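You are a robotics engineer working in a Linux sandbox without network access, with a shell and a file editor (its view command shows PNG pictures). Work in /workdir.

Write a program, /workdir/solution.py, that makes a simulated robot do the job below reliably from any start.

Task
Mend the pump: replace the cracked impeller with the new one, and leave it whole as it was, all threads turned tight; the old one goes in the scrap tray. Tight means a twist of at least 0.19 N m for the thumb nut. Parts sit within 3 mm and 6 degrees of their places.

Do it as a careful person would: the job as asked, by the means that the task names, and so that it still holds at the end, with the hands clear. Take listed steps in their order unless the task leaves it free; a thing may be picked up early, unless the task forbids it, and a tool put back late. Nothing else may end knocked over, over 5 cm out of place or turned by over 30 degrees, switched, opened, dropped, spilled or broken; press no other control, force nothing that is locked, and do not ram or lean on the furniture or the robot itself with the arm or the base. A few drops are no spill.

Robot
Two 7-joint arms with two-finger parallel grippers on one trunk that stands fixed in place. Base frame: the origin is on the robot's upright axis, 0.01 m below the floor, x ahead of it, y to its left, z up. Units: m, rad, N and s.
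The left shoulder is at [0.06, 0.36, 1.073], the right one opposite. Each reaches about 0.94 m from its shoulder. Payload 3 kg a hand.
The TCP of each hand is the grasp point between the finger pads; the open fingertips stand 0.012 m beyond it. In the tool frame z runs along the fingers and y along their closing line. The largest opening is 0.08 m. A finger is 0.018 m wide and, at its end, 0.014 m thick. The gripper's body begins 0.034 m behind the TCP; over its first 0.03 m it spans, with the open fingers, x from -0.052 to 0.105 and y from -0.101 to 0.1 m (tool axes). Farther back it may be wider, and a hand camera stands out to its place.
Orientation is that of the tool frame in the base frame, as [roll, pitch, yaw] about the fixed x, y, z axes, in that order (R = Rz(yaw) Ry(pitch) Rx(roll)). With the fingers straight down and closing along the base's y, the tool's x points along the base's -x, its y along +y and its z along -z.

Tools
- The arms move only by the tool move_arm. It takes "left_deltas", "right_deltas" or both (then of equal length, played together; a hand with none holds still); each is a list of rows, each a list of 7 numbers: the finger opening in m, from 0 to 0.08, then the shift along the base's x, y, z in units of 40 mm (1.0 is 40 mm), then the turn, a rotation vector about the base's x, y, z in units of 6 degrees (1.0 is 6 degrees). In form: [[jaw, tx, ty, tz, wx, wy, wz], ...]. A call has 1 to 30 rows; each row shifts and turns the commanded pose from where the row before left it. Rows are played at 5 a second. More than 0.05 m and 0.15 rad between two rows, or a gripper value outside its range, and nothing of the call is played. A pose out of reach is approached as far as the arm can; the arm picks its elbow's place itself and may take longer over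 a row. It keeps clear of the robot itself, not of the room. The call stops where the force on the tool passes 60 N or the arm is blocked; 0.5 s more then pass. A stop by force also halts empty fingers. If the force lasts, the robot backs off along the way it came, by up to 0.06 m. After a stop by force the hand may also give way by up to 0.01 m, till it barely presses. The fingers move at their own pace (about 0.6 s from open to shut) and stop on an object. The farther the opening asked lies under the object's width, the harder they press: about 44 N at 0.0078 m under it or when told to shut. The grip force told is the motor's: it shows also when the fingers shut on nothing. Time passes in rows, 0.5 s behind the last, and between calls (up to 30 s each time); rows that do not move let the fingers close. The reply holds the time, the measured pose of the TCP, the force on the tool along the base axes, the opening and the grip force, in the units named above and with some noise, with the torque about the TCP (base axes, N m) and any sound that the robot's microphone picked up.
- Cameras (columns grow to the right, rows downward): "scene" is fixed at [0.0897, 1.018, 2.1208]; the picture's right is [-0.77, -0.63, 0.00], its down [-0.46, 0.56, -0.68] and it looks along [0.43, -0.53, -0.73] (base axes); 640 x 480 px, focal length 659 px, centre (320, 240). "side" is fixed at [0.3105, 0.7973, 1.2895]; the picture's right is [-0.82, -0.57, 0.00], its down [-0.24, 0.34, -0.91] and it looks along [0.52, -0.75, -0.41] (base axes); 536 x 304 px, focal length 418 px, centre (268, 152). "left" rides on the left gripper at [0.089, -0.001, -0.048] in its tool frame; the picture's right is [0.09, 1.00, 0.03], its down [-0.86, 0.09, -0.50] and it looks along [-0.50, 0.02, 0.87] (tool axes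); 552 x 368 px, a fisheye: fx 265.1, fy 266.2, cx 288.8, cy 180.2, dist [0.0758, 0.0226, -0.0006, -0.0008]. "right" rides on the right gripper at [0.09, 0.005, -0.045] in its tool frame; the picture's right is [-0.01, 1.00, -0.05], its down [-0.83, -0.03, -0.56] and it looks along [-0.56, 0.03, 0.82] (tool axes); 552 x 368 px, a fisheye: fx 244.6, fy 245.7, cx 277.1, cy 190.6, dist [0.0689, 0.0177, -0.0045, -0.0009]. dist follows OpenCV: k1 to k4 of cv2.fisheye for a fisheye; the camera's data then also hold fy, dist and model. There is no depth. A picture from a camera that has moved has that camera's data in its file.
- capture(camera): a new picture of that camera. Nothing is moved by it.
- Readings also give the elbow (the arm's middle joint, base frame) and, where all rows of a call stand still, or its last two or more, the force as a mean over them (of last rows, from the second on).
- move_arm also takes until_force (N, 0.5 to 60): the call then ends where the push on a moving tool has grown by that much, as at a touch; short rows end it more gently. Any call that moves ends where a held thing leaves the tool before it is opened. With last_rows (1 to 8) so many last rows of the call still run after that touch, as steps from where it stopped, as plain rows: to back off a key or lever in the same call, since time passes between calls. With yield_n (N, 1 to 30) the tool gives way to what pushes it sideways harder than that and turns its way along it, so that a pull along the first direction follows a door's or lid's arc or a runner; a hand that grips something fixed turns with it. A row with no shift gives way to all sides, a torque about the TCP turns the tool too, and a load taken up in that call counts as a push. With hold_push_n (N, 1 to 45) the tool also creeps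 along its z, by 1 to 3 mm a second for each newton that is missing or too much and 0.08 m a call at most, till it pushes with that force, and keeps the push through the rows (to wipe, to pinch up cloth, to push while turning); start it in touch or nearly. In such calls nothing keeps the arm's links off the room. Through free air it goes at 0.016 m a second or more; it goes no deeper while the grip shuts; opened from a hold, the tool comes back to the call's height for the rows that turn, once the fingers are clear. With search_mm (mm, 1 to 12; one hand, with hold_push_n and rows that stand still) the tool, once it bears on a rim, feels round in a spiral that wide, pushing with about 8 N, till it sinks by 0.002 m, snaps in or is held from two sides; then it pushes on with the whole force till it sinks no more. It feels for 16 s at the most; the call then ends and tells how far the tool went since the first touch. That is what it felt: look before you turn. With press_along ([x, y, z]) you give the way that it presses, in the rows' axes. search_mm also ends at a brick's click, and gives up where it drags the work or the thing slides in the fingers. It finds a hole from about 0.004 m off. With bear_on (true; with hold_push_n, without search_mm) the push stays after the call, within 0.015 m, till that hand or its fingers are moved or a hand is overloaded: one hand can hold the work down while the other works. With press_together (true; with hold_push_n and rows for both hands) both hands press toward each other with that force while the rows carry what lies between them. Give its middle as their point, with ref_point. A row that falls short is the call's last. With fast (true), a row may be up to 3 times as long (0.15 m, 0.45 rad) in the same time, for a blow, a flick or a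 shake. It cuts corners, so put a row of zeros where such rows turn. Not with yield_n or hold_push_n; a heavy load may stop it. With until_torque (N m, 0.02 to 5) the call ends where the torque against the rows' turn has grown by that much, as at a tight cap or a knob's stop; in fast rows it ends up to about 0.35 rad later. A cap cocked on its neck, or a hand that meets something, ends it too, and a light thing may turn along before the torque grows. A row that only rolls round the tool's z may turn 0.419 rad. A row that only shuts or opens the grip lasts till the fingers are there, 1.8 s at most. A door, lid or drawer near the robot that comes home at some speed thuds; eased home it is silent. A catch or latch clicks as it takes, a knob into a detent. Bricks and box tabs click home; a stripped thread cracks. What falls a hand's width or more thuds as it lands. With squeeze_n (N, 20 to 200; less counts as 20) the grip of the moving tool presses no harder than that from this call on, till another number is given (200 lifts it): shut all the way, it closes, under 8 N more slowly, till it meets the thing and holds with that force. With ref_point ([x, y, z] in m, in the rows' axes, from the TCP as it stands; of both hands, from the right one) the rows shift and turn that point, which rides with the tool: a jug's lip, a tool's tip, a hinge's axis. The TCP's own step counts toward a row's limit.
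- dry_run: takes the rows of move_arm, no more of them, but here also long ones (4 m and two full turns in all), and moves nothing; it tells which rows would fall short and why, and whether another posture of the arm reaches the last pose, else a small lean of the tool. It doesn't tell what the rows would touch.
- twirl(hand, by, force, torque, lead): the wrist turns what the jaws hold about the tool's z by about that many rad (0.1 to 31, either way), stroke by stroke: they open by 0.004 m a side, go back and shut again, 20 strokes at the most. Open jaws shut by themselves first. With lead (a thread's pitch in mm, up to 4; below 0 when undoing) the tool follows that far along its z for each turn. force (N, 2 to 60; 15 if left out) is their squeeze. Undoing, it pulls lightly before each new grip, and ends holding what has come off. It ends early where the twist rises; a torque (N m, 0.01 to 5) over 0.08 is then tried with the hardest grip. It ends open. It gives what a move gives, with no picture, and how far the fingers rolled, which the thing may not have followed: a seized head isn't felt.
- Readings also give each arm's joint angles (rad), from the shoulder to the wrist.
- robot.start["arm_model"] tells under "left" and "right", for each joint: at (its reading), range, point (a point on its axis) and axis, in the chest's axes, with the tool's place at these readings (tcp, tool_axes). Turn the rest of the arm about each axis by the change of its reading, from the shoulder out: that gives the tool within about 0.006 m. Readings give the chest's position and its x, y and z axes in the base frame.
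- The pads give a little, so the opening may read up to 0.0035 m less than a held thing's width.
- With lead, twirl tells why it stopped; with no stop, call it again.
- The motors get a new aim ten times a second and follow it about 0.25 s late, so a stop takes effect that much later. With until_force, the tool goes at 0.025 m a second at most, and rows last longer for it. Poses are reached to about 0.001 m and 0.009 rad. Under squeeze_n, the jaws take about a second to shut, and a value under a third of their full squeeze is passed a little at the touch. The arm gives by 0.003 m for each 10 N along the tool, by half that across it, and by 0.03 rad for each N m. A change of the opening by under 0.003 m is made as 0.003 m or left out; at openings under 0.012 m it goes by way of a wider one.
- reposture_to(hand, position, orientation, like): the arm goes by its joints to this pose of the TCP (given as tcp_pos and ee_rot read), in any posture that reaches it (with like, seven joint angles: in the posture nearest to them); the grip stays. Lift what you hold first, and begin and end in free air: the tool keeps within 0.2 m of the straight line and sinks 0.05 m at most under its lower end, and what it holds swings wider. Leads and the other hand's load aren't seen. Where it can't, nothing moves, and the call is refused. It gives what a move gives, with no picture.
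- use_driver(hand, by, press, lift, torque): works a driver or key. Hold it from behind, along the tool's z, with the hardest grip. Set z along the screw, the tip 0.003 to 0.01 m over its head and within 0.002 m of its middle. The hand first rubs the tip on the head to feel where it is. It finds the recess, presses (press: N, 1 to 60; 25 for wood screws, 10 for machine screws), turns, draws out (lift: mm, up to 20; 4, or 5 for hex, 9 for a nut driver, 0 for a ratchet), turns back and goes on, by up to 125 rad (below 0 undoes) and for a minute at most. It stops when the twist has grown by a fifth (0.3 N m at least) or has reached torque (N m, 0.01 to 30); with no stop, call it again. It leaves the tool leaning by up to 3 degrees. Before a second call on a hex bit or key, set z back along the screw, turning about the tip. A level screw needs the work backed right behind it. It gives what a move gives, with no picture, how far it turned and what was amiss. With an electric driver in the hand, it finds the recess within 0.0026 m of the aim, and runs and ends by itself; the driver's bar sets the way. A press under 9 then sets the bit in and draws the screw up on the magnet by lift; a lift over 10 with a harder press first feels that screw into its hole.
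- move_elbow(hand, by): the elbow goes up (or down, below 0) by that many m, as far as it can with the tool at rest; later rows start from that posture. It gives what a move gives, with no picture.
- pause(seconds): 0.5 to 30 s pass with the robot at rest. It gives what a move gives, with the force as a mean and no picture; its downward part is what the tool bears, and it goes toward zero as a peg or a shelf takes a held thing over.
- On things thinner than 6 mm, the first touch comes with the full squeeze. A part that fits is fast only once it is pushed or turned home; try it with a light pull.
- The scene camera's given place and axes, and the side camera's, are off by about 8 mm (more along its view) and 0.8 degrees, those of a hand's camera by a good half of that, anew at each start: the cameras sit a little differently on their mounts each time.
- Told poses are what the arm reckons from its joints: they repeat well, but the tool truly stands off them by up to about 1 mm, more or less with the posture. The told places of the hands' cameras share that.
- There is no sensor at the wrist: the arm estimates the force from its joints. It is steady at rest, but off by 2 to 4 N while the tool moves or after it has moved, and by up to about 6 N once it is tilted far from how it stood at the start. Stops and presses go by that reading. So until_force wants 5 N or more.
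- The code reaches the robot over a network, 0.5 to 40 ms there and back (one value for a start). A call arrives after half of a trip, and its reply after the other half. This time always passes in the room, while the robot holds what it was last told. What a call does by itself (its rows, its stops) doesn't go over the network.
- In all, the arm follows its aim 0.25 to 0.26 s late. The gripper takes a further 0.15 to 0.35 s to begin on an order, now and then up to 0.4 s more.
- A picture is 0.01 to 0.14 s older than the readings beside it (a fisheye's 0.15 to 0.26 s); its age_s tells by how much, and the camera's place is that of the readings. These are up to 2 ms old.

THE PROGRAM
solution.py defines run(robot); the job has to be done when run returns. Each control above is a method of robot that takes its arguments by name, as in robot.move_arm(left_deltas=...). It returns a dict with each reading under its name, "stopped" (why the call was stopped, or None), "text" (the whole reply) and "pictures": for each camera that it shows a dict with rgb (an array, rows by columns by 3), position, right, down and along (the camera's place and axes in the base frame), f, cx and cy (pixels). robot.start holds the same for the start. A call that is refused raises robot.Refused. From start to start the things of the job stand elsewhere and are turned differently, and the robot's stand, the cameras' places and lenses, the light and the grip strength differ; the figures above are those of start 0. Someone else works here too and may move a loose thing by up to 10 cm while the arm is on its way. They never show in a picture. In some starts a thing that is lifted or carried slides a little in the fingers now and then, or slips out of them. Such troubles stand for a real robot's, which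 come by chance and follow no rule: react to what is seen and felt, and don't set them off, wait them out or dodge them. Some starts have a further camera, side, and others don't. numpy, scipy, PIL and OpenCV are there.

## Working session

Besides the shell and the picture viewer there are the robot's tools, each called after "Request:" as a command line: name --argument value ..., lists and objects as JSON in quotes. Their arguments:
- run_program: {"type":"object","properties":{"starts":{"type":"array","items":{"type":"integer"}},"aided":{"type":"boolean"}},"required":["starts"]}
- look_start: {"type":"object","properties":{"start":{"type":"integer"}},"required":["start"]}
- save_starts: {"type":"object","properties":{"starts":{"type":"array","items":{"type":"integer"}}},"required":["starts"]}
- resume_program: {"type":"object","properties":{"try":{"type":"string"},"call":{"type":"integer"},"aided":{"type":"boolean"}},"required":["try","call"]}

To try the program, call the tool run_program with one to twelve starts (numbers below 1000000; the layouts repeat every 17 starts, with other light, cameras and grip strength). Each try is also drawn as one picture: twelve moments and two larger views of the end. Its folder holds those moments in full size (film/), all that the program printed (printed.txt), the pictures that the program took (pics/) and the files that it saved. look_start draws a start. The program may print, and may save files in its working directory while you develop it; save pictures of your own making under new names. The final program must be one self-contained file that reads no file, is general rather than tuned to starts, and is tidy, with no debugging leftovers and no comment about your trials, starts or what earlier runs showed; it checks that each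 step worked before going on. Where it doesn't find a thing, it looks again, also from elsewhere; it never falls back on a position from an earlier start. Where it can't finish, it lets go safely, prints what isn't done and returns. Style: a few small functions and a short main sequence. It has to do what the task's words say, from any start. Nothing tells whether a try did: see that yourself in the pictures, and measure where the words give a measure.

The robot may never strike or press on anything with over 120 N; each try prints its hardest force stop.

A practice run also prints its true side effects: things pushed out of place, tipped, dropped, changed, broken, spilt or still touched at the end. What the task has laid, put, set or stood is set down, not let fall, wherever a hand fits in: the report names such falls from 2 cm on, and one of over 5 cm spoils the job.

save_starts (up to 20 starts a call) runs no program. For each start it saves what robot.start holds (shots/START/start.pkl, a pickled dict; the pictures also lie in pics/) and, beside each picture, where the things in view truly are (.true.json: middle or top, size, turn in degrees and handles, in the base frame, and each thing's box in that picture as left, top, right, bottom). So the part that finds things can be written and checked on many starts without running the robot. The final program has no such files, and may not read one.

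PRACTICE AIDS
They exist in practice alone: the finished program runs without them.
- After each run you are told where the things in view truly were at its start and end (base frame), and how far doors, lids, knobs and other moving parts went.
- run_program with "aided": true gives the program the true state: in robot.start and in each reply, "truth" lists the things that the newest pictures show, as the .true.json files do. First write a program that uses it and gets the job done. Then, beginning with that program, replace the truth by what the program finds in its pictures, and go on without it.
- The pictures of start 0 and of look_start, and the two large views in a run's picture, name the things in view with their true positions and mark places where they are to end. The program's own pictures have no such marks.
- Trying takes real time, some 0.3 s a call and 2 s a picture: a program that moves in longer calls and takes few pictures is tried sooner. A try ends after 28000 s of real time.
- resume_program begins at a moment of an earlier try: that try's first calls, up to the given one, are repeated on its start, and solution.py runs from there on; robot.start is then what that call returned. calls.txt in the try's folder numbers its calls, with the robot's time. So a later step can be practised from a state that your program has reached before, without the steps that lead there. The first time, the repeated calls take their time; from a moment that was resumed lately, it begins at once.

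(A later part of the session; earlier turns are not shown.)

```bash
cd /workdir && cat dev/p3_arm.py dev/p4_bench.py
```

```text
# ---------------------------------------------------------------- one arm

FINGERS_DOWN = np.diag([-1.0, 1.0, -1.0])
FINGERTIP, WIDE_OPEN, HARDEST, TOUCH = 0.012, 0.08, 200, 6
WRIST_BACK, WRIST_ASIDE, ARM_LENGTH = 0.207, 0.088, 0.719


class Arm:
    """The aim is the pose last commanded; the hold is the pose of the load relative to the hand."""

    def __init__(self, robot, side):
        self.robot, self.side, self.reply = robot, side, robot.start
        model = robot.start["arm_model"][side]
        self.shoulder = np.add(robot.start["chest position"], model["point"][0])
        self.mid_roll = np.mean(model["range"][6]) * np.sign(model["axis"][6][2])
        self.aim, self.jaw, self.mount = self.pose, WIDE_OPEN, np.zeros(6)
        self.load, self.hold = None, None

    def read(self, name):
        return np.array(self.reply[f"{self.side}_{name}"])

    @property
    def pose(self):
        axes = Rotation.from_euler("xyz", self.read("ee_rot")).as_matrix() @ FINGERS_DOWN
        return self.unwound(pose_from(self.read("tcp_pos"), axes))

    def station(self, ahead, inward, yaw=0.0):
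        """A pose high above the table, told from the shoulder."""
        side = -np.sign(self.shoulder[1])
        return pose_at(self.shoulder + [ahead, inward * side, 0.09], yaw * side)

    def bearing(self, point):
        return np.arctan2(point[1] - self.shoulder[1], point[0] - self.shoulder[0])

    def roll(self, pose):
        """How far the last joint is from the middle of its range."""
        return wrap(pose[5] - self.bearing(pose) - self.mid_roll)

    def unwound(self, pose):
        return pose_at(pose, self.bearing(pose) + self.mid_roll + self.roll(pose), pose[3:5])

    def slack(self, pose):
        """Reach that is left at this pose."""
        back = axes_of(pose)[:, 2]
        wrist = pose[:3] + WRIST_BACK * back - self.shoulder
        return ARM_LENGTH - np.hypot(np.linalg.norm(wrist - back * (wrist @ back)) - WRIST_ASIDE, wrist @ back)

    def reaches(self, pose):
        outward = -axes_of(pose)[:, 2] @ heading(self.bearing(pose))
        return (self.slack(pose) > 0.006 and abs(self.roll(pose)) < 2.6
                and outward < min(1.4 * apart(pose, self.shoulder), 0.77))

    def within_reach(self, pose):
        for _ in range(3):
            pose = pose + pose_at(heading(self.bearing(pose)) * min(self.slack(pose) - 0.005, 0))
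        return pose

    def row_to(self, jaw, pose):
        shift = np.round(pose[:3], 4) - np.round(self.aim[:3], 4)
        turn = Rotation.from_matrix(axes_of(pose) @ axes_of(self.aim).T).as_rotvec()
        self.jaw, self.aim = jaw, pose
        return [float(number) for number in (jaw, *shift / 0.04, *turn / np.radians(6))]

    def play(self, stops, **options):
        """Run through (jaw, pose) stops, a row each. Tells whether it ended short of the last."""
        for first in range(0, len(stops), 30):
            rows = [self.row_to(*stop) for stop in stops[first:first + 30]]
            try:
                self.reply = self.robot.move_arm(**{f"{self.side}_deltas": rows}, **options)
            except self.robot.Refused as refusal:
                self.aim = self.pose
                raise Trouble(f"a move was refused ({refusal})") from refusal
            short = self.reply["stopped"] or "out of reach" in self.reply["text"] or "search_mm" in options
            if short:
                self.aim = self.pose
            if self.load and not self.holds(self.load):
                part, self.load = self.load, None
                part.pose = compose(self.pose, self.hold)
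                raise Trouble(f"the {part.name} slipped out of the fingers")
            if short:
                return True
        return False

    def move(self, *goals, step=0.035, **options):
        poses = [self.aim]
        for goal in map(self.unwound, (*goals, goals[-1])):
            way = goal - poses[-1]
            rows = max(np.linalg.norm(way[:3]) / step, np.linalg.norm(way[3:]) / 0.13, 1)
            poses.extend(np.linspace(poses[-1], goal, int(np.ceil(rows)) + 1)[1:])
        return self.play([(self.jaw, pose) for pose in poses[1:]], **options)

    def follow(self, path):
        if self.move(*map(self.within_reach, path)) and self.reply["stopped"]:
            raise Trouble(f"the {self.side} arm was stopped on its way")

    def travel(self, goal, ceiling):
        """Up to the ceiling, across, and down to the goal, with a short halt in each corner."""
        up, across = (raised(pose, max(ceiling - pose[2], 0)) for pose in (self.aim, goal))
        self.follow([up, up, across, across, goal])

    def settle(self, goal, tolerance):
        """Move to the goal and take out what the joints fall short by."""
        self.move(goal, step=0.01, until_force=3 * TOUCH)
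        for _ in range(4):
            miss = self.unwound(goal) - self.pose
            if np.linalg.norm(miss * [1, 1, 0.3, 0.02, 0.02, 0.02]) < tolerance:
                break
            if np.linalg.norm(miss * [1, 1, 1, 0.1, 0.1, 0.1]) > 0.008:
                raise Trouble(f"the {self.side} arm doesn't reach its goal")
            self.move(self.aim + 0.7 * miss)

    def lower(self, goal, beyond=0.0, back=UP):
        """Go down to a touch and tell how far short of the goal it came. An early touch is tried twice."""
        for _ in range(2):
            way = back * ((self.aim - goal)[:3] @ back + beyond)
            self.move(self.aim - pose_at(way), step=0.002, until_force=TOUCH)
            short = (self.pose - goal)[:3] @ back
            if short < 0.002:
                break
        return short

    def grip(self, jaw):
        self.play([(min(jaw, WIDE_OPEN), self.aim)], squeeze_n=HARDEST)

    def holds(self, part):
        return abs(self.read("width") - part.grip_width + 0.001) < 0.004 and self.read("grip_force") > 5

    def look(self):
        picture = self.robot.capture(camera=self.side)["pictures"][self.side]
        return View(picture, self.pose, float(self.read("width")), self.mount)


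# ---------------------------------------------------------------- the workplace

class Part:
    """A thing on the bench. Its seat is its place on the housing; its views are those that last showed it."""

    def __init__(self, name, shape, handle=(0.0, 0.0), seat=0 * UP, mounted=False):
        self.name, self.shape, self.handle, self.seat = name, shape, np.array(handle), np.array(seat)
        self.pose, self.views, self.grasps_tried, self.mounted, self.tight = None, [], [], mounted, False
        self.round = len(shape[0].plan) > 4

    def resize(self, scale):
        self.shape = [solid.changed(scale) for solid in self.shape]
        self.handle, self.seat = self.handle * scale[1:], self.seat * scale

    @property
    def radius(self):
        return np.linalg.norm(self.shape[0].plan[0])

    @property
    def tumbled(self):
        """Then it is taken by its rim rather than by its handle."""
        return self.round and tilt_of(self.pose) > 1.2

    @property
    def grip_width(self):
        return 2 * self.radius if self.tumbled else self.handle[0]

    @property
    def grip_height(self):
        return self.shape[0].middle[2] if self.tumbled else self.handle[1]

    def foot(self, pose):
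        """The height of its lowest point at this pose."""
        return placed(corners_of(self.shape), pose)[:, 2].min()


class Bench:
    """What is known of the workplace. The first arm is the one that works on the pump."""

    def __init__(self, robot):
        self.arms = [Arm(robot, "left"), Arm(robot, "right")]
        self.board, self.board_half, self.pump_home, self.scale = None, None, None, np.ones(3)
        self.pump, self.tray = Part("pump", HOUSING), Part("scrap tray", [block(0.1, 0.1, 0, TRAY_HEIGHT)])
        self.cover = Part("cover", COVER, (0.0384, 0.026), mounted=True)
        self.nuts = [Part(name, NUT, (0.0255, 0.013), [x, 0, PLATE_HEIGHT], mounted=True)
                     for name, x in (("left nut", -STUD_OFFSET), ("right nut", STUD_OFFSET))]
        self.old = Part("cracked impeller", impeller_shape("brown"), (0.0176, 0.0335), -CHAMBER_DEPTH * UP, mounted=True)
        self.new = Part("new impeller", impeller_shape("pale"), (0.0176, 0.0335), -CHAMBER_DEPTH * UP)
        self.pump_parts = [self.cover, *self.nuts, self.old, self.new]

    @property
    def ceiling(self):
        """The height at which a hand passes over everything on the board."""
        return self.arms[0].station(0, 0)[2] if self.board is None else self.board[2] + 0.15 * self.scale[2]

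    def resize(self, scale):
        self.scale = self.scale * scale
        for part in (self.pump, *self.pump_parts):
            part.resize(scale)

    def call(self, arm):
        """Make room for this arm by parking the other."""
        for other in self.arms:
            if other is not arm and apart(other.aim, other.station(0.36, -0.12)) > 0.02:
                other.travel(other.station(0.36, -0.12), self.ceiling)
        return arm

    def seat_of(self, part):
        return compose(self.pump.pose, pose_at(part.seat))

    def shape_of(self, part):
        """What shows of a thing from above."""
        if part is not self.pump or not self.cover.mounted:
            return part.shape
        return self.cover.shape + [solid.changed(shift=nut.seat) for nut in self.nuts if nut.mounted for solid in nut.shape[::2]]

    def loose(self, but):
        return [part for part in (*self.pump_parts, self.tray) if not part.mounted and part.pose is not None and part is not but]

    def off_board(self, points):
        """How far the points lie outside the board's edge; below 0 within it."""
        return np.max(abs(local(points, self.board)[..., :2]) - self.board_half, axis=-1)

    def in_tray(self, part, pose):
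        middle = local(placed(part.shape[0].middle, pose), self.tray.pose)
        return np.all(abs(middle) < [*self.tray.shape[0].plan[2] - part.radius / 3, TRAY_HEIGHT + 0.01])

    def floor(self, points, inset=0.0):
        return self.board[2] - BOARD_THICKNESS * (self.off_board(points) > -inset)


# ---------------------------------------------------------------- finding things

LOOKOUTS = [(0.54, 0.12, 0.0), (0.5, 0.42, 0.2), (0.68, 0.1, 0.9), (0.4, 0.2, 0.0), (0.55, 0.42, -0.9)]
HALF_TURN = np.radians(np.arange(-180, 0, 7.5))
ANYHOW = [0.01, 0.01, 0.012, 0.25, 0.25, 0.25]
NEARLY = [0.005, 0.005, 0.003, 0.06, 0.06, 0.1]
LEVEL = [0.005, 0.005, 0, 0, 0, 0.05]


def overviews(bench, arms):
    for lookout, arm in product(LOOKOUTS, arms):
        bench.call(arm).travel(arm.station(*lookout), bench.ceiling)
        yield arm.look()


def hover(bench, arm, point, yaw):
    """Look down at a point; from higher up where it lies beyond the arm's reach."""
    pose = arm.within_reach(pose_at([*point[:2], bench.ceiling + 0.01], yaw))
    arm.jaw = WIDE_OPEN
    bench.call(arm).travel(raised(pose, min(1.5 * apart(pose, point), 0.2)), bench.ceiling)
    return arm.look()


def outline_board(bench, views, levels):
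    """The blue board lies at the level where the views agree best on its outline."""
    grid = grid_round([0.75, 0], 0.45, 0.8, 0.005)

    def patches(level):
        images = [view.from_above(grid, level) for view in views]
        masks = [largest_patch(has_colour(image, "blue")) for image in images]
        either = np.any(masks, axis=0)
        return np.all(masks, axis=0).sum() / (np.sum(either & (np.min(images, axis=(0, 3)) > 0.03)) + 100), level, either

    agreement, level, mask = max(map(patches, levels), key=lambda result: result[0])
    if agreement > 0.25:
        bench.board, bench.board_half = rectangle(grid[mask], level)


def sight_tray(bench, view, grid):
    """The tray stands where it is red from the board up to the rim."""
    reds = [has_colour(view.from_above(grid, bench.board[2] + height), "red") for height in (TRAY_FLOOR, TRAY_HEIGHT)]
    points = grid[largest_patch(np.all(reds, axis=0) & (bench.off_board(grid) < 0.16))]
    if len(points) * CELL ** 2 < 0.004:
        return likeliest([])
    pose, half = rectangle(points, bench.floor(points.mean(axis=0)))
    bench.tray.shape = [block(*2 * half, 0, TRAY_HEIGHT - TRAY_FLOOR)]
    return Sighting(pose, (ConvexHull(points[:, :2]).volume / np.prod(2 * half)) ** 4, len(points))


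def sight_pump(bench, views, grid, levels, yaws=HALF_TURN):
    shape = bench.shape_of(bench.pump)
    poses = [pose for view, level in product(views, levels) for _, pose in candidates(shape, view, grid, level, yaws, 2)]
    return likeliest(fit(shape, pose, views, [0.01, 0.01, 0.012 * (len(levels) > 1), 0, 0, 0.1], (5, 3, 2))
                     for pose in poses if bench.off_board(pose[:3]) < 0.03)


def sight_part(bench, part, views, grid):
    """Search the table and the top of the pump for a part, however it lies."""
    layers = [(grid, bench.board[2] - BOARD_THICKNESS / 3), (grid_round(bench.pump.pose, 0.08, 0.08), bench.pump.pose[2])]
    yaws, count = ([0], 6) if part.round else (HALF_TURN, 2)
    twins = [bench.seat_of(nut) if nut.mounted else nut.pose for nut in bench.nuts if nut is not part and part in bench.nuts]

    def plausible(pose):
        return (local(pose[:3], bench.board)[0] < bench.board_half[0] + 0.03
                and all(np.linalg.norm((pose - twin)[:3]) > 0.018 for twin in twins))

    def sunk(pose):
        corners = placed(corners_of(part.shape), pose)
        return len(views) > 1 and np.max(bench.floor(corners, 0.01) - corners[:, 2]) > 0.0035

    places = [place for view, layer in product(views, layers) for place in candidates(part.shape, view, *layer, yaws, count)]
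    found = [fit(part.shape, bench.seat_of(part), views, NEARLY)]
    for _, upright in sorted((place for place in places if plausible(place[1])), key=lambda place: -place[0])[:6]:
        rough = [fit(part.shape, pose, views, ANYHOW, (10, 6, 4)) for pose in postures(part.shape, upright, views[0].eye())]
        rough.sort(key=lambda seen: (sunk(seen.pose), -seen.evidence))
        fine = [fit(part.shape, seen.pose, views, ANYHOW, (4, 3, 2, 2)) for seen in rough[:6]]
        found += [seen for seen in fine if plausible(seen.pose) and not sunk(seen.pose)]
        if likeliest(found).likeness > CERTAIN:
            break
    return likeliest(found)


def sight(bench, part, views, grid):
    if part is bench.tray:
        return sight_tray(bench, views[0], grid)
    if part is bench.pump:
        return sight_pump(bench, views, grid, [part.pose[2]])
    return sight_part(bench, part, views, grid)


def guesses(bench, arm, part):
    """Where the thing may be: where it last was, at its seat, or wherever something like it shows from high above."""
    if part.pose is not None:
        yield part.pose
    if part in bench.pump_parts:
        yield bench.seat_of(part)
    for view in overviews(bench, [arm]):
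        seen = sight(bench, part, [view], grid_round(bench.board[:3] - [0.1, 0, 0], *(bench.board_half + [0.18, 0.2])))
        if seen.likeness > MAYBE:
            yield seen.pose


def look_over(bench, arm, part, guess):
    """Look for a thing near a guess, facing the pump if that is close by. If it has stirred, look from two sides."""
    yaw, to_pump = arm.bearing(guess), bench.pump.pose - guess
    if 0.05 < apart(guess, bench.pump.pose) < 0.12:
        yaw += np.clip(wrap(np.arctan2(to_pump[1], to_pump[0]) - yaw), -1, 1)
    part.views = [hover(bench, arm, guess, yaw)]
    found = []
    if part in bench.pump_parts:
        found.append(fit(part.shape, guess, part.views, NEARLY))
        if guess is part.pose and found[0].likeness > CERTAIN and np.linalg.norm((found[0].pose - guess)[:3]) < 0.003:
            return found[0]
        part.views.append(hover(bench, arm, guess, yaw + np.sign(arm.mid_roll)))
        found = [fit(part.shape, guess, part.views, NEARLY)] * (guess is part.pose)
    return likeliest(found + [sight(bench, part, part.views, grid_round(guess, 0.14, 0.14))])


def locate(bench, arm, part):
    for guess in guesses(bench, arm, part):
        for _ in range(2):
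            seen = look_over(bench, arm, part, guess)
            if seen.likeness < MAYBE:
                break
            if (seen.likeness > SURE or part is bench.old and bench.in_tray(part, seen.pose)) and apart(seen.pose, guess) < 0.03:
                level = tilt_of(seen.pose) * part.radius < 0.0015
                part.pose = pose_at(seen.pose, seen.pose[5]) if level else seen.pose
                return
            guess = seen.pose
    raise Trouble(f"the {part.name} can't be found")


def confirm_pump(bench, view):
    """Note exactly where the pump stands."""
    seen = fit(bench.shape_of(bench.pump), bench.pump.pose, [view], LEVEL)
    if seen.likeness < LIKELY:
        raise Trouble("the pump isn't where it was")
    bench.pump.pose = seen.pose


def working_yaw(bench, part):
    """The hand's yaw at the pump: for a nut the fingers close across the line of the studs, else along it."""
    if part not in bench.nuts:
        return bench.pump.pose[5] + np.pi / 2
    return min((turned(bench.pump.pose, half) for half in (0, np.pi)), key=lambda pose: abs(bench.arms[0].roll(pose)))[5]


def inspect(bench, part):
    """Look where a part is now, and whether that is its seat."""
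    arm = bench.arms[0]
    if not bench.pump.views:
        locate(bench, arm, bench.pump)
    if part.mounted:
        view = hover(bench, arm, bench.seat_of(part), working_yaw(bench, part))
        confirm_pump(bench, view)
        part.pose, likeness, _ = fit(part.shape, bench.seat_of(part), [view], [0.001, 0.001, 0.0003], (4, 3, 2))
        if likeness > LIKELY and apart(part.pose, bench.seat_of(part)) < 0.002:
            return
    locate(bench, arm, part)
    off = local(part.pose[:3], bench.seat_of(part))
    part.mounted = np.hypot(*off[:2]) < 0.003 and abs(off[2]) < 0.009 and tilt_of(part.pose) < 0.1
    part.tight = part.tight and part.mounted and off[2] < 0.003


# ---------------------------------------------------------------- measuring the pump

def survey(bench):
    """Find the board and the pump from high above, and give the pump to the nearer arm."""
    views = []
    for view in overviews(bench, bench.arms[::-1]):
        views = [*views[-1:], view]
        if len(views) == 2:
            outline_board(bench, views, np.arange(0.55, 0.95, 0.005))
        if bench.board is not None:
            levels = bench.board[2] + FLANGE_HEIGHT + np.array([-0.025, 0, 0.025])
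            grid = grid_round(bench.board, *(bench.board_half + 0.05))
            seen = likeliest(sight_pump(bench, [each], grid, levels) for each in views)
            if seen.likeness > SURE:
                bench.pump.pose, bench.pump.views = pose_at([*seen.pose[:2], levels[1]], seen.pose[5]), views
                bench.arms.sort(key=lambda arm: apart(arm.shoulder, seen.pose))
                return
    raise Trouble("the pump can't be found")


def matches_round_pump(bench, arm):
    """The pump's edges in pictures from several sides."""
    pump, matches = bench.pump, []
    swing = np.sign(arm.mid_roll) * (1.0 if arm is bench.arms[0] else 0.4)
    for turn, aside, height in ((0.2, 0, 0.16), (-0.8, 0.03, 0.1), (0.3, -0.04, 0.1), (1.3, 0, 0.09), (2.1, 0, 0.14)):
        yaw = arm.bearing(pump.pose) + turn * swing
        goal = pose_at(pump.pose[:3] + aside * heading(yaw + np.pi / 2) + height * UP, yaw)
        bench.call(arm).travel(goal, bench.ceiling)
        view = arm.look()
        seen = sight_pump(bench, [view], grid_round(pump.pose, 0.12, 0.12), pump.pose[2] + np.linspace(-0.04, 0.04, 9),
                          pump.pose[5] + np.array([-0.06, 0, 0.06]))
        if seen.likeness > SURE:
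            matches.append(Match(view, bench.shape_of(pump), seen.pose, 3))
    if len(matches) < 3:
        raise Trouble("the pump can't be seen well enough")
    return matches


def calibrate(bench, arm, freedom):
    """Work out how the camera sits on the hand, and the pump's pose and size as far as they are free."""
    pump, matches = bench.pump, matches_round_pump(bench, arm)
    for tolerances in ((30, 15, 8, 4, 2, 1), (1, 0.5), (0.5, 0.5)):
        change = np.zeros(15)
        for tolerance in tolerances:
            change = best_change(matches, pump.pose, [*freedom, *[0.005] * 3, *[0.008] * 3], change, tolerance)
        pump.pose = nudged(pump.pose, change)
        bench.resize(1 + np.array([change[6:8].mean(), change[6:8].mean(), change[8]]))
        arm.mount += change[9:]
        matches = [Match(match.view, bench.shape_of(pump), pump.pose, 2.5) for match in matches]
    if min(match.likeness() for match in matches) < SURE:
        arm.mount[:] = 0
        raise Trouble("the pictures of the pump don't agree")


def feel_height(bench, arm):
    """Touch the top of the cover's tube, which tells how high the camera sits on the hand."""
    pump = bench.pump
    top = pose_at(pump.pose[:3] + (bench.cover.shape[1].high + FINGERTIP) * UP, arm.bearing(pump.pose))
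    arm.jaw = 0.02
    arm.travel(raised(top, 0.025), bench.ceiling)
    error = arm.lower(top, 0.018)
    if not -0.016 < error < 0.018:
        raise Trouble("the pump isn't felt where it was seen")
    arm.mount[2] += error
    pump.pose = raised(pump.pose, error)
    arm.move(raised(top, 0.025))


def take_stock(bench, pump):
    """Find and measure the pump, then note where the board and the loose things are."""
    bench.resize(1 / bench.scale)
    survey(bench)
    arm = bench.arms[0]
    calibrate(bench, arm, [0.05, 0.05, 0.05, 0, 0, 0.3, 0.1, 0.1, 0.1])
    feel_height(bench, arm)
    bench.board[2] = pump.pose[2] - FLANGE_HEIGHT * bench.scale[2]
    arm.jaw = WIDE_OPEN
    arm.travel(pose_at(bench.board[:3] + [-0.06, 0, 0.3]), bench.ceiling)
    view = arm.look()
    outline_board(bench, [view], [bench.board[2]])
    for part in (bench.new, bench.tray):
        part.pose = sight(bench, part, [view], grid_round(bench.board, *(bench.board_half + 0.1))).pose
        locate(bench, arm, part)
    return True
```

```bash
cd /workdir && cat dev/p5_handling.py dev/p6_job.py
```

```text
# ---------------------------------------------------------------- choosing hand poses

YAWS, LEANS = np.radians(np.arange(-180, 180, 15)), np.radians(np.arange(-180, 180, 4))
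STEEPEST, IMPOSSIBLE, PALM = 1.0, 100, 0.028
ACROSS = np.linspace(-0.101, 0.101, 13)
HAND = np.array([*product(np.linspace(-0.052, 0.052, 7), ACROSS, [0.045]), *product([0], ACROSS, [0.036]),
                 *product([-0.052, 0.052], ACROSS, [0.07, 0.1]), *product([-0.055, 0.055], ACROSS[3:10], [0.14, 0.18, 0.22]),
                 *[(x, y, z) for x, z in ((-0.075, 0.045), (-0.101, 0.053), (-0.112, 0.075)) for y in (-0.02, 0, 0.02)]])


def hand_points(part):
    """Points of the gripper's body, the wrist, the camera, and the fingers opened round a part."""
    finger = [(x, part.grip_width / 2 + y, z) for x in (-0.009, 0, 0.009)
              for y, z in ((0.002, -FINGERTIP), (0.012, -FINGERTIP), (0.022, -FINGERTIP), (0.01, 0.015), (0.032, 0.015))]
    return np.vstack([HAND, finger, np.multiply(finger, [1, -1, 1])])


class Obstacles:
    """Upright boxes round all that stands on the table, but for one part."""

    def __init__(self, bench, but):
        pump = bench.pump.shape + bench.shape_of(bench.pump) + [solid.changed(bench.scale) for solid in UNDER_FLANGE]
        things = [([block(*2 * bench.board_half, -BOARD_THICKNESS, 0)], bench.board), (pump, bench.pump.pose),
                  *[(part.shape, part.pose) for part in bench.loose(but)]]
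        pieces = [placed(solid.corners, pose) for shape, pose in things for solid in shape if solid.planes is not None]
        poses, self.halves = map(np.array, zip(*(rectangle(corners, 0) for corners in pieces)))
        self.middles, self.turns = poses[:, :2] @ [1, 1j], np.exp(-1j * poses[:, 5])
        self.lows, self.highs = np.transpose([(corners[:, 2].min() - 0.015, corners[:, 2].max()) for corners in pieces])

    def gaps(self, points):
        """The level distance of each point from each box; below 0 within it."""
        inner = ((points[:, :2] @ [1, 1j])[:, None] - self.middles) * self.turns
        beyond = abs(np.dstack([inner.real, inner.imag])) - self.halves
        return np.linalg.norm(np.maximum(beyond, 0), axis=2) + np.minimum(beyond.max(axis=2), 0)

    def room(self, points):
        """The level distance of each point from the nearest box at its height."""
        return np.where((points[:, 2:] > self.lows) & (points[:, 2:] < self.highs), self.gaps(points), 1).min(axis=1)

    def rise(self, points, margin):
        """How far the points have to go up to pass over the boxes."""
        return (self.highs + margin - points[:, 2:])[self.gaps(points) < margin].max(initial=-1)


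def backed_off(pose, distance):
    return compose(pose, pose_at(distance * UP))


def easiest(bench, arm, part, choices):
    """The cheapest of these (cost, hand pose), with costs added for reach, wrist range and room for the hand."""
    obstacles, hand, best = Obstacles(bench, part), hand_points(part), (IMPOSSIBLE, None)
    for cost, pose in choices:
        if tilt_of(pose) > STEEPEST or cost > best[0] or not arm.reaches(pose) or not arm.reaches(backed_off(pose, 0.03)):
            continue
        points, before = placed(hand, pose), placed(hand, backed_off(pose, 0.03))
        room = obstacles.room(np.vstack([points, before, before + 0.02 * UP, before + 0.04 * UP])).min()
        on_board = local(points, bench.board)
        overhang = max(on_board[:, 0].max() - bench.board_half[0], abs(on_board[:, 1]).max() - bench.board_half[1], 0)
        cost += (200 * max(0.025 - arm.slack(pose), 0) + 2e4 * max(0.02 - room, 0) ** 2 + 600 * overhang ** 2
                 + 0.3 * abs(wrap(pose[5] - arm.bearing(pose))))
        if room > -0.001 and on_board[:, 2].min() > -BOARD_THICKNESS and cost < best[0]:
            best = cost, pose
    return best


def grasps(bench, part, leans):
    """(cost, hand pose) round a part's axis, raised clear of what it lies on. Leans that can't be set down upright cost most."""
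    level, hand = max(part.foot(part.pose), bench.floor(part.pose[:3])), hand_points(part)
    corners = placed(corners_of(part.shape), part.pose)
    for lean, yaw, clearance in product(leans, YAWS, (0.002, 0.005)):
        pose = leaned(compose(part.pose, pose_at(part.grip_height * UP, yaw)), lean)
        in_palm = max(local(corners, pose)[:, 2].max() - PALM, 0)
        pose = backed_off(pose, in_palm)
        lift = max(level + clearance - placed(hand, pose)[:, 2].min(), 0)
        if lift < 0.005 + 0.009 * tilt_of(part.pose) / np.pi and in_palm < 0.006 and (part.tumbled or abs(lean) < 1.4):
            blocks_view = 0 if part.round else abs(np.cos(yaw))
            failures = sum(apart(tried, pose) < 0.02 and abs(wrap(tried[5] - pose[5], np.pi)) < 0.5 for tried in part.grasps_tried)
            yield 2 * (abs(lean) + blocks_view + failures) + 10 * max(lean - 0.85, -0.55 - lean, 0) + 200 * lift, raised(pose, lift)


def best_grasp(bench, arm, part, leans=LEANS):
    """The hand's pose to take a loose part, along the part's axis if that can be done; None if there is no way."""
    straight = easiest(bench, arm, part, grasps(bench, part, [0]))[1]
    return easiest(bench, arm, part, grasps(bench, part, leans))[1] if straight is None else straight


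def landings(part, hold, places, tips):
    """(cost, hand pose) at which a part, held so, touches down on one of the places when tipped by one of these angles."""
    for tip in sorted(tips, key=abs):
        hand = leaned(inverse(hold), tip)
        tipped = compose(hand, hold)
        hand = hand - pose_at([*placed(part.shape[0].middle, tipped)[:2], part.foot(tipped)])
        for (rank, place), yaw in product(enumerate(places), YAWS if tilt_of(hand) < STEEPEST else []):
            yield 0.1 * rank + 8 * abs(tip) + 3 * abs(yaw) * (not part.round), raised(compose(turned(place, yaw), hand), 0.002)


def best_landing(bench, arm, part, hold, places):
    upright = easiest(bench, arm, part, landings(part, hold, places, [0]))
    return easiest(bench, arm, part, landings(part, hold, places, LEANS)) if upright[1] is None else upright


def free_places(bench, part, arms):
    """Clear, flat places for a part in easy reach of these arms, the nearest first. A tumbled part gets more room."""
    points = grid_round(bench.board[:3] - [0.08, 0, 0], bench.board_half[0] + 0.08, bench.board_half[1], 0.01).reshape(-1, 3)
    obstacles, outside = Obstacles(bench, part), bench.off_board(points)
    low, high = (obstacles.room(points + level * UP) for level in (bench.board[2] + 0.003, bench.pump.pose[2] - 0.002))
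    points[:, 2] = bench.floor(points)
    cost = apart(points.T, part.pose) + sum(3 * np.maximum(apart(points.T, arm.shoulder) - 0.72, 0) for arm in arms)
    cost += 3 * np.maximum(local(points, bench.board)[:, 0] - bench.board_half[0] / 3, 0)
    if part.tumbled:
        cost += 3 * (np.maximum(0.14 - high, 0) + np.maximum(0.11 - low, 0)) + 2 * abs(apart(points.T, arms[0].shoulder) - 0.58)
    cost[(abs(outside) < part.radius + 0.012) | (low < part.radius + 0.035) | (high < 0.07)] = np.inf
    places = []
    while len(places) < 10 and np.isfinite(cost.min()):
        places.append(pose_at(points[cost.argmin()], bench.pump.pose[5]))
        cost[apart(points.T, places[-1]) < 0.025] = np.inf
    return places


def tray_places(bench, part):
    play = np.maximum(bench.tray.shape[0].plan[2] - part.radius - 0.011, 0)
    corners = sorted(product((0, -1, 1), repeat=2), key=np.linalg.norm)
    return [compose(bench.tray.pose, pose_at([*play * corner, TRAY_FLOOR])) for corner in corners]


# ---------------------------------------------------------------- holding and carrying

def close_on(arm, part, pose):
    """Come down round the part from just short of it, and grip it."""
    arm.settle(backed_off(pose, 0.03), 0.0015)
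    if arm.lower(pose, back=axes_of(pose)[:, 2]) > 0.004:
        raise Trouble(f"the fingers don't get round the {part.name}")
    arm.settle(pose, 0.0008)
    arm.grip(0)
    if not arm.holds(part):
        raise Trouble(f"the {part.name} isn't between the fingers")


def check_hold(arm):
    """See how the load sits in the fingers, where it may have slid down. Returns the view, with the load as a blind."""
    part, view, expected = arm.load, arm.look(), compose(arm.pose, arm.hold)
    seen = fit(part.shape, expected, [view], [0.002, 0.002, 0.0005, 0.01, 0.01, 0.05], (6, 4, 3, 2, 2))
    slid = likeliest(fit(part.shape, raised(expected, -slide), [view], [0.003, 0.003, 0.003, 0.1, 0.1, 0.1])
                     for slide in np.arange(0, 0.021, 0.004))
    if slid.likeness > seen.likeness + 0.07:
        seen = slid
    if seen.likeness > MAYBE:
        arm.hold = compose(inverse(arm.pose), seen.pose)
    view.blinds += [(solid, compose(arm.pose, arm.hold)) for solid in part.shape]
    return view


def carry(bench, arm, goal):
    """Take the load to the goal, no higher than it has to go to pass over things."""
    obstacles, corners, goal = Obstacles(bench, arm.load), corners_of(arm.load.shape), arm.unwound(goal)
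    box = list(product(*np.linspace(corners.min(axis=0), corners.max(axis=0), 7).T))
    points = np.vstack([hand_points(arm.load), placed(np.array(box), arm.hold)])
    path = np.linspace(arm.aim, goal, int(max(apart(arm.aim, goal) / 0.02, np.linalg.norm((goal - arm.aim)[3:]) / 0.12)) + 2)
    heights = []
    for pose in path:
        at = placed(points, pose)
        heights.append(pose[2] + max(obstacles.rise(at, 0.012), bench.board[2] + 0.04 - at[:, 2].min()))
    heights = [max(arm.aim[2], heights[0]), *np.max([heights[:-2], heights[1:-1], heights[2:]], axis=0), max(goal[2], heights[-1])]
    path[:, 2] = np.minimum(np.maximum.accumulate(heights), np.maximum.accumulate(heights[::-1])[::-1])
    arm.follow([path[0], *path, path[-1], goal])


def release(arm):
    """Ease the grip, so that the load comes to rest between the fingers, then open and rise."""
    arm.load, width = None, float(arm.read("width"))
    arm.grip(width + 0.005)
    arm.grip(width + 0.012)
    arm.move(arm.within_reach(raised(arm.aim, 0.03)), step=0.008)


def set_down(bench, arm, places):
    """Lower the load on to the easiest of the places till it is felt to rest, and let go."""
    part = arm.load
    pose = best_landing(bench, arm, part, arm.hold, places)[1]
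    if pose is None:
        raise Trouble(f"the place for the {part.name} is out of reach")
    level = part.foot(compose(pose, arm.hold))
    carry(bench, arm, raised(pose, 0.025))
    check_hold(arm)
    if arm.lower(raised(pose, level - 0.002 - part.foot(compose(pose, arm.hold))), 0.014) > 0.012:
        raise Trouble(f"something is in the way of the {part.name}")
    part.pose = compose(arm.pose, arm.hold)
    release(arm)


# ---------------------------------------------------------------- threads

PITCH, THREAD_LENGTH, TIGHT = 0.001, 0.006, 0.19
SWING = 0.82  # either way; farther, the fingers would meet the cover's tube
UNDO, DO_UP = 1, -1
NARROW_GAP = 0.009


def along_thread(middle, start, end, count):
    return [turned(raised(middle, angle * PITCH / (2 * np.pi)), angle) for angle in np.linspace(start, end, count + 1)]


def stroke(arm, nut, middle, way, jaw=0.0, steps=4):
    """Turn to the end of the swing. Returns the stops that open the fingers, swing back, close to this jaw and turn on."""
    back = along_thread(middle, way * SWING, -way * SWING, 4)
    on = along_thread(middle, -way * SWING, way * SWING, steps)
    arm.move(back[0])
    return [(nut.grip_width + NARROW_GAP, pose) for pose in back] + [(jaw, pose) for pose in on]


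def spin(arm, nut, middle, way, squeeze):
    """Three strokes. A nut off the hand's axis draws the hand aside; from that a better middle pose is returned."""
    if arm.play(3 * stroke(arm, nut, middle, way), squeeze_n=squeeze) or not arm.holds(nut):
        raise Trouble(f"the fingers lost the {nut.name}")
    before, after = (heading(middle[5] + end * way * SWING)[:2] for end in (-1, 1))
    offset = np.linalg.solve(np.eye(2) - np.outer(after, before), (arm.pose - middle)[:2])
    return middle + pose_at([*offset / 2, 0])


def comes_free(arm, unloaded):
    """Try a light pull; a nut that follows it without bringing the pump's weight is lifted off its stud."""
    aim, height = arm.aim, arm.pose[2]
    arm.move(raised(aim, 0.003), step=0.002)
    return (arm.pose[2] - height > 0.0018 and not arm.move(raised(aim, 0.006), step=0.002, until_force=TOUCH + 2)
            and arm.read("force")[2] > unloaded - TOUCH)


def unscrew(arm, nut, middle):
    unloaded = arm.read("force")[2]
    for _ in range(13):
        middle = spin(arm, nut, middle, UNDO, HARDEST)
        hold = pose_at((nut.pose[2] + THREAD_LENGTH - arm.pose[2]) * UP)
        if comes_free(arm, unloaded):
            return hold
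    raise Trouble(f"the {nut.name} doesn't come off")


def felt_stroke(arm, nut, middle, jaw):
    """A tightening stroke in small steps; yields the twist after each."""
    stops = stroke(arm, nut, middle, DO_UP, jaw, 13)
    arm.play(stops[:-13], squeeze_n=HARDEST)
    for stop in stops[-13:]:
        if arm.play([stop]) or not (jaw or arm.holds(nut)):
            raise Trouble(f"the fingers lost the {nut.name}")
        yield arm.read("wrist_torque")[2]


def screw_tight(arm, nut, middle):
    """Run the nut most of the way down, then turn it till it resists with a good margin over tight, or the pads slip."""
    for _ in range(6):
        middle = spin(arm, nut, middle, DO_UP, 30)
    idle = np.mean(list(felt_stroke(arm, nut, middle, nut.grip_width + NARROW_GAP)))
    firm_strokes = 0
    for _ in range(20):
        twists, most = [], 0
        for twist in felt_stroke(arm, nut, middle, 0.0):
            twists.append(twist - idle)
            most = max(most, sum(twists[-3:]) / 3)
            if most > 2 * TIGHT:
                return
        firm_strokes += most > 1.2 * TIGHT
        if firm_strokes == 3:
            return
    raise Trouble(f"the {nut.name} doesn't turn tight")


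# ---------------------------------------------------------------- taking and seating parts

def grip_mounted(bench, part, yaw, height):
    arm, pose = bench.arms[0], pose_at([*part.pose[:2], bench.seat_of(part)[2] + height], yaw)
    arm.jaw = part.grip_width + NARROW_GAP
    arm.travel(raised(pose, 0.03), bench.ceiling)
    close_on(arm, part, pose)
    return arm.unwound(pose)


def take_off(bench, part):
    arm = bench.arms[0]
    if part in bench.nuts:
        middle = grip_mounted(bench, part, working_yaw(bench, part), FINGERTIP + THREAD_LENGTH + 0.0015)
        part.pose[2] = bench.seat_of(part)[2]
        arm.hold, clear = unscrew(arm, part, middle), raised(arm.aim, 0.006)
        path = [clear, turned(raised(clear, 0.006), -SWING)]
    else:
        grip_mounted(bench, part, working_yaw(bench, part), part.grip_height)
        arm.hold, path = compose(inverse(arm.pose), part.pose), [raised(arm.aim, 0.026)]
    arm.load, part.mounted, part.tight = part, False, False
    arm.move(*path, step=0.006)


def pick_up(bench, arm, part):
    if arm is not bench.arms[0]:
        if not arm.mount.any():
            calibrate(bench, arm, [0.001, 0.001, 0, 0, 0, 0.01, 0, 0, 0])
        locate(bench, arm, part)
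    pose = best_grasp(bench, arm, part)
    if pose is None:
        raise Trouble(f"the {part.name} is out of reach")
    part.grasps_tried.append(pose)
    chosen = compose(inverse(part.pose), pose)
    arm.jaw = part.grip_width + 0.016
    arm.travel(backed_off(pose, 0.03), bench.ceiling)
    view = arm.look()
    part.pose = fit(part.shape, part.pose, [*part.views, view], NEARLY).pose
    if Match(view, part.shape, part.pose, 3).likeness() < MAYBE:
        raise Trouble(f"the {part.name} has moved")
    close_on(arm, part, pose_at(compose(part.pose, chosen), pose[5], pose[3:5]))
    arm.load, arm.hold, part.grasps_tried = part, compose(inverse(arm.pose), part.pose), []
    arm.move(raised(arm.aim, 0.004), backed_off(arm.aim, 0.025), step=0.006)


def take(bench, arm, part):
    if part.mounted:
        take_off(bench, part)
    else:
        pick_up(bench, arm, part)
    check_hold(arm)


def move_clear(bench, part, for_arm):
    """Have either arm put the part, or else a neighbour that hems it in, on a free place, as upright as it can."""
    neighbours = [other for other in bench.loose(part) if other is not bench.tray and apart(other.pose, part.pose) < 0.1]
    for thing, arm in product([part, *neighbours], bench.arms):
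        if thing.mounted or best_grasp(bench, arm, thing) is not None:
            take(bench, arm, thing)
            return set_down(bench, arm, free_places(bench, thing, [arm, for_arm]))
    raise Trouble(f"the {part.name} is out of reach")


def insert(bench, part):
    """Put the load down in its seat, or a nut on the start of its thread, feeling for the stud or shaft if need be."""
    arm, is_nut = bench.arms[0], part in bench.nuts

    def hand_at(point):
        yaw = compose(arm.pose, arm.hold)[5]
        yaw = working_yaw(bench, part) + arm.hold[5] if part.round else yaw + wrap(bench.pump.pose[5] - yaw, np.pi)
        return compose(pose_at(point, yaw), inverse(arm.hold))

    carry(bench, arm, hand_at([*bench.seat_of(part)[:2], bench.pump.pose[2] + STUD_HEIGHT + 0.012 + part.radius / 4]))
    view = check_hold(arm)
    confirm_pump(bench, view)
    seat, entry = bench.seat_of(part), STUD_HEIGHT
    if is_nut:
        stud = drum(0.0029, 0, STUDS[0].high - PLATE_HEIGHT).changed(bench.scale)
        seat = raised(fit([stud], seat, [view], [0.0007, 0.0007], (3, 2, 2)).pose, THREAD_LENGTH)
        entry -= PLATE_HEIGHT + THREAD_LENGTH
    pose = hand_at(seat)
    arm.settle(raised(pose, entry + 0.005), 0.00035)
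    if arm.lower(pose, 0.004) > entry / 2:
        arm.play([(0, arm.aim)] * 3, hold_push_n=8, search_mm=3)
        if arm.lower(pose, 0.004) > entry / 2:
            raise Trouble(f"the {part.name} doesn't go into its seat")
    arm.load, part.mounted, part.pose = None, True, compose(arm.pose, arm.hold)


def shift_pump(bench, shift):
    """Lift the closed pump a little by its tube and move it."""
    arm = bench.arms[0]
    start = grip_mounted(bench, bench.cover, working_yaw(bench, bench.nuts[0]), bench.cover.grip_height)
    end = start + pose_at(shift)
    if not arm.move(raised(start, 0.012), raised(end, 0.012), step=0.004):
        arm.lower(end)
    bench.pump.pose, bench.pump.views = bench.pump.pose + pose_at(shift), []
    release(arm)


# ---------------------------------------------------------------- steps
# Each step looks first. It tells that its goal is met, or else does one thing toward it.

def handy(bench, part):
    return tilt_of(part.pose) < 0.35 and best_grasp(bench, bench.arms[0], part, []) is not None


def draw_near(bench, pump):
    """The arm has to work on both nuts without being stretched straight."""
    inspect(bench, bench.cover)
    arm = bench.arms[0]
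    slack = min(arm.slack(raised(bench.seat_of(nut), 0.05)) for nut in bench.nuts)
    if slack > 0.018:
        return True
    if bench.pump_home is None:
        bench.pump_home = pump.pose
    shift_pump(bench, heading(arm.bearing(pump.pose)) * (slack - 0.03))


def put_back(bench, pump):
    inspect(bench, bench.cover)
    if bench.pump_home is None or not 0.008 < apart(bench.pump_home, pump.pose) < 0.07:
        return True
    shift_pump(bench, (bench.pump_home - pump.pose)[:3])


def put_aside(bench, part):
    inspect(bench, part)
    if part.pose[2] < bench.board[2] + 0.03 and handy(bench, part):
        return True
    move_clear(bench, part, bench.arms[0])


def scrap(bench, part):
    locate(bench, bench.arms[0], bench.tray)
    inspect(bench, part)
    if bench.in_tray(part, part.pose):
        return True
    places = tray_places(bench, part)
    costs = [best_landing(bench, arm, part, pose_at(-part.grip_height * UP), places)[0] for arm in bench.arms]
    arm = bench.arms[int(costs[1] + 6 < costs[0])]
    if (arm is bench.arms[0]) if part.mounted else (best_grasp(bench, arm, part) is not None):
        take(bench, arm, part)
        set_down(bench, arm, places)
    else:
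        move_clear(bench, part, arm)


def mount(bench, part):
    inspect(bench, part)
    arm = bench.arms[0]
    if part.mounted and (part.tight or part not in bench.nuts):
        return True
    if not part.mounted and not handy(bench, part):
        return move_clear(bench, part, arm)
    take(bench, arm, part)
    insert(bench, part)
    if part in bench.nuts:
        height = bench.seat_of(part)[2] + FINGERTIP + THREAD_LENGTH
        arm.move(turned(arm.aim, -SWING))
        arm.grip(part.grip_width + NARROW_GAP)
        screw_tight(arm, part, arm.unwound(pose_at([*part.pose[:2], height], working_yaw(bench, part))))
        part.tight = True
    release(arm)


def free_hands(bench):
    """Set down what is held, open the fingers and rise clear."""
    for arm in bench.arms:
        if arm.load:
            places = free_places(bench, arm.load, [arm])
            set_down(bench, arm, [place for place in places if apart(place, arm.aim) > 0.05])
        elif arm.aim[2] < bench.ceiling:
            arm.grip(float(arm.read("width")) + 0.008)
            arm.follow([backed_off(arm.aim, 0.02)])
        arm.travel(raised(arm.aim, max(bench.ceiling - arm.aim[2], 0)), bench.ceiling)


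def pursue(bench, step, part):
    """Repeat a step till its goal is met. After a trouble, free the hands first; give up on one that keeps coming."""
    troubles, hands_busy = [], False
    for _ in range(16):
        try:
            if hands_busy:
                free_hands(bench)
                hands_busy = False
            if troubles and troubles.count(troubles[-1]) > 4:
                break
            if step(bench, part):
                return True
        except Trouble as trouble:
            print(f"Trouble: {trouble}.")
            troubles, hands_busy, bench.pump.views = [*troubles, str(trouble)], True, []
    return False


def withdraw(bench, _):
    free_hands(bench)
    bench.call(None)
    return True


def bars_the_rest(bench, step, part):
    """Whether the steps after this one depend on what it has left undone."""
    if step is mount:
        return part not in bench.nuts
    return step is take_stock or part.mounted


def run(robot):
    bench, undone, barred = Bench(robot), [], False
    steps = [(take_stock, bench.pump), (draw_near, bench.pump),
             *[(put_aside, part) for part in (*bench.nuts, bench.cover)], (scrap, bench.old),
             *[(mount, part) for part in (bench.new, bench.cover, *bench.nuts)], (put_back, bench.pump)]
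    for step, part in steps:
        if barred or not pursue(bench, step, part):
            undone.append(f"{step.__name__.replace('_', ' ')} ({part.name})")
            barred = barred or bars_the_rest(bench, step, part)
    pursue(bench, withdraw, None)
    print(f"Not done: {', '.join(undone)}." if undone else "The pump is mended.")
```

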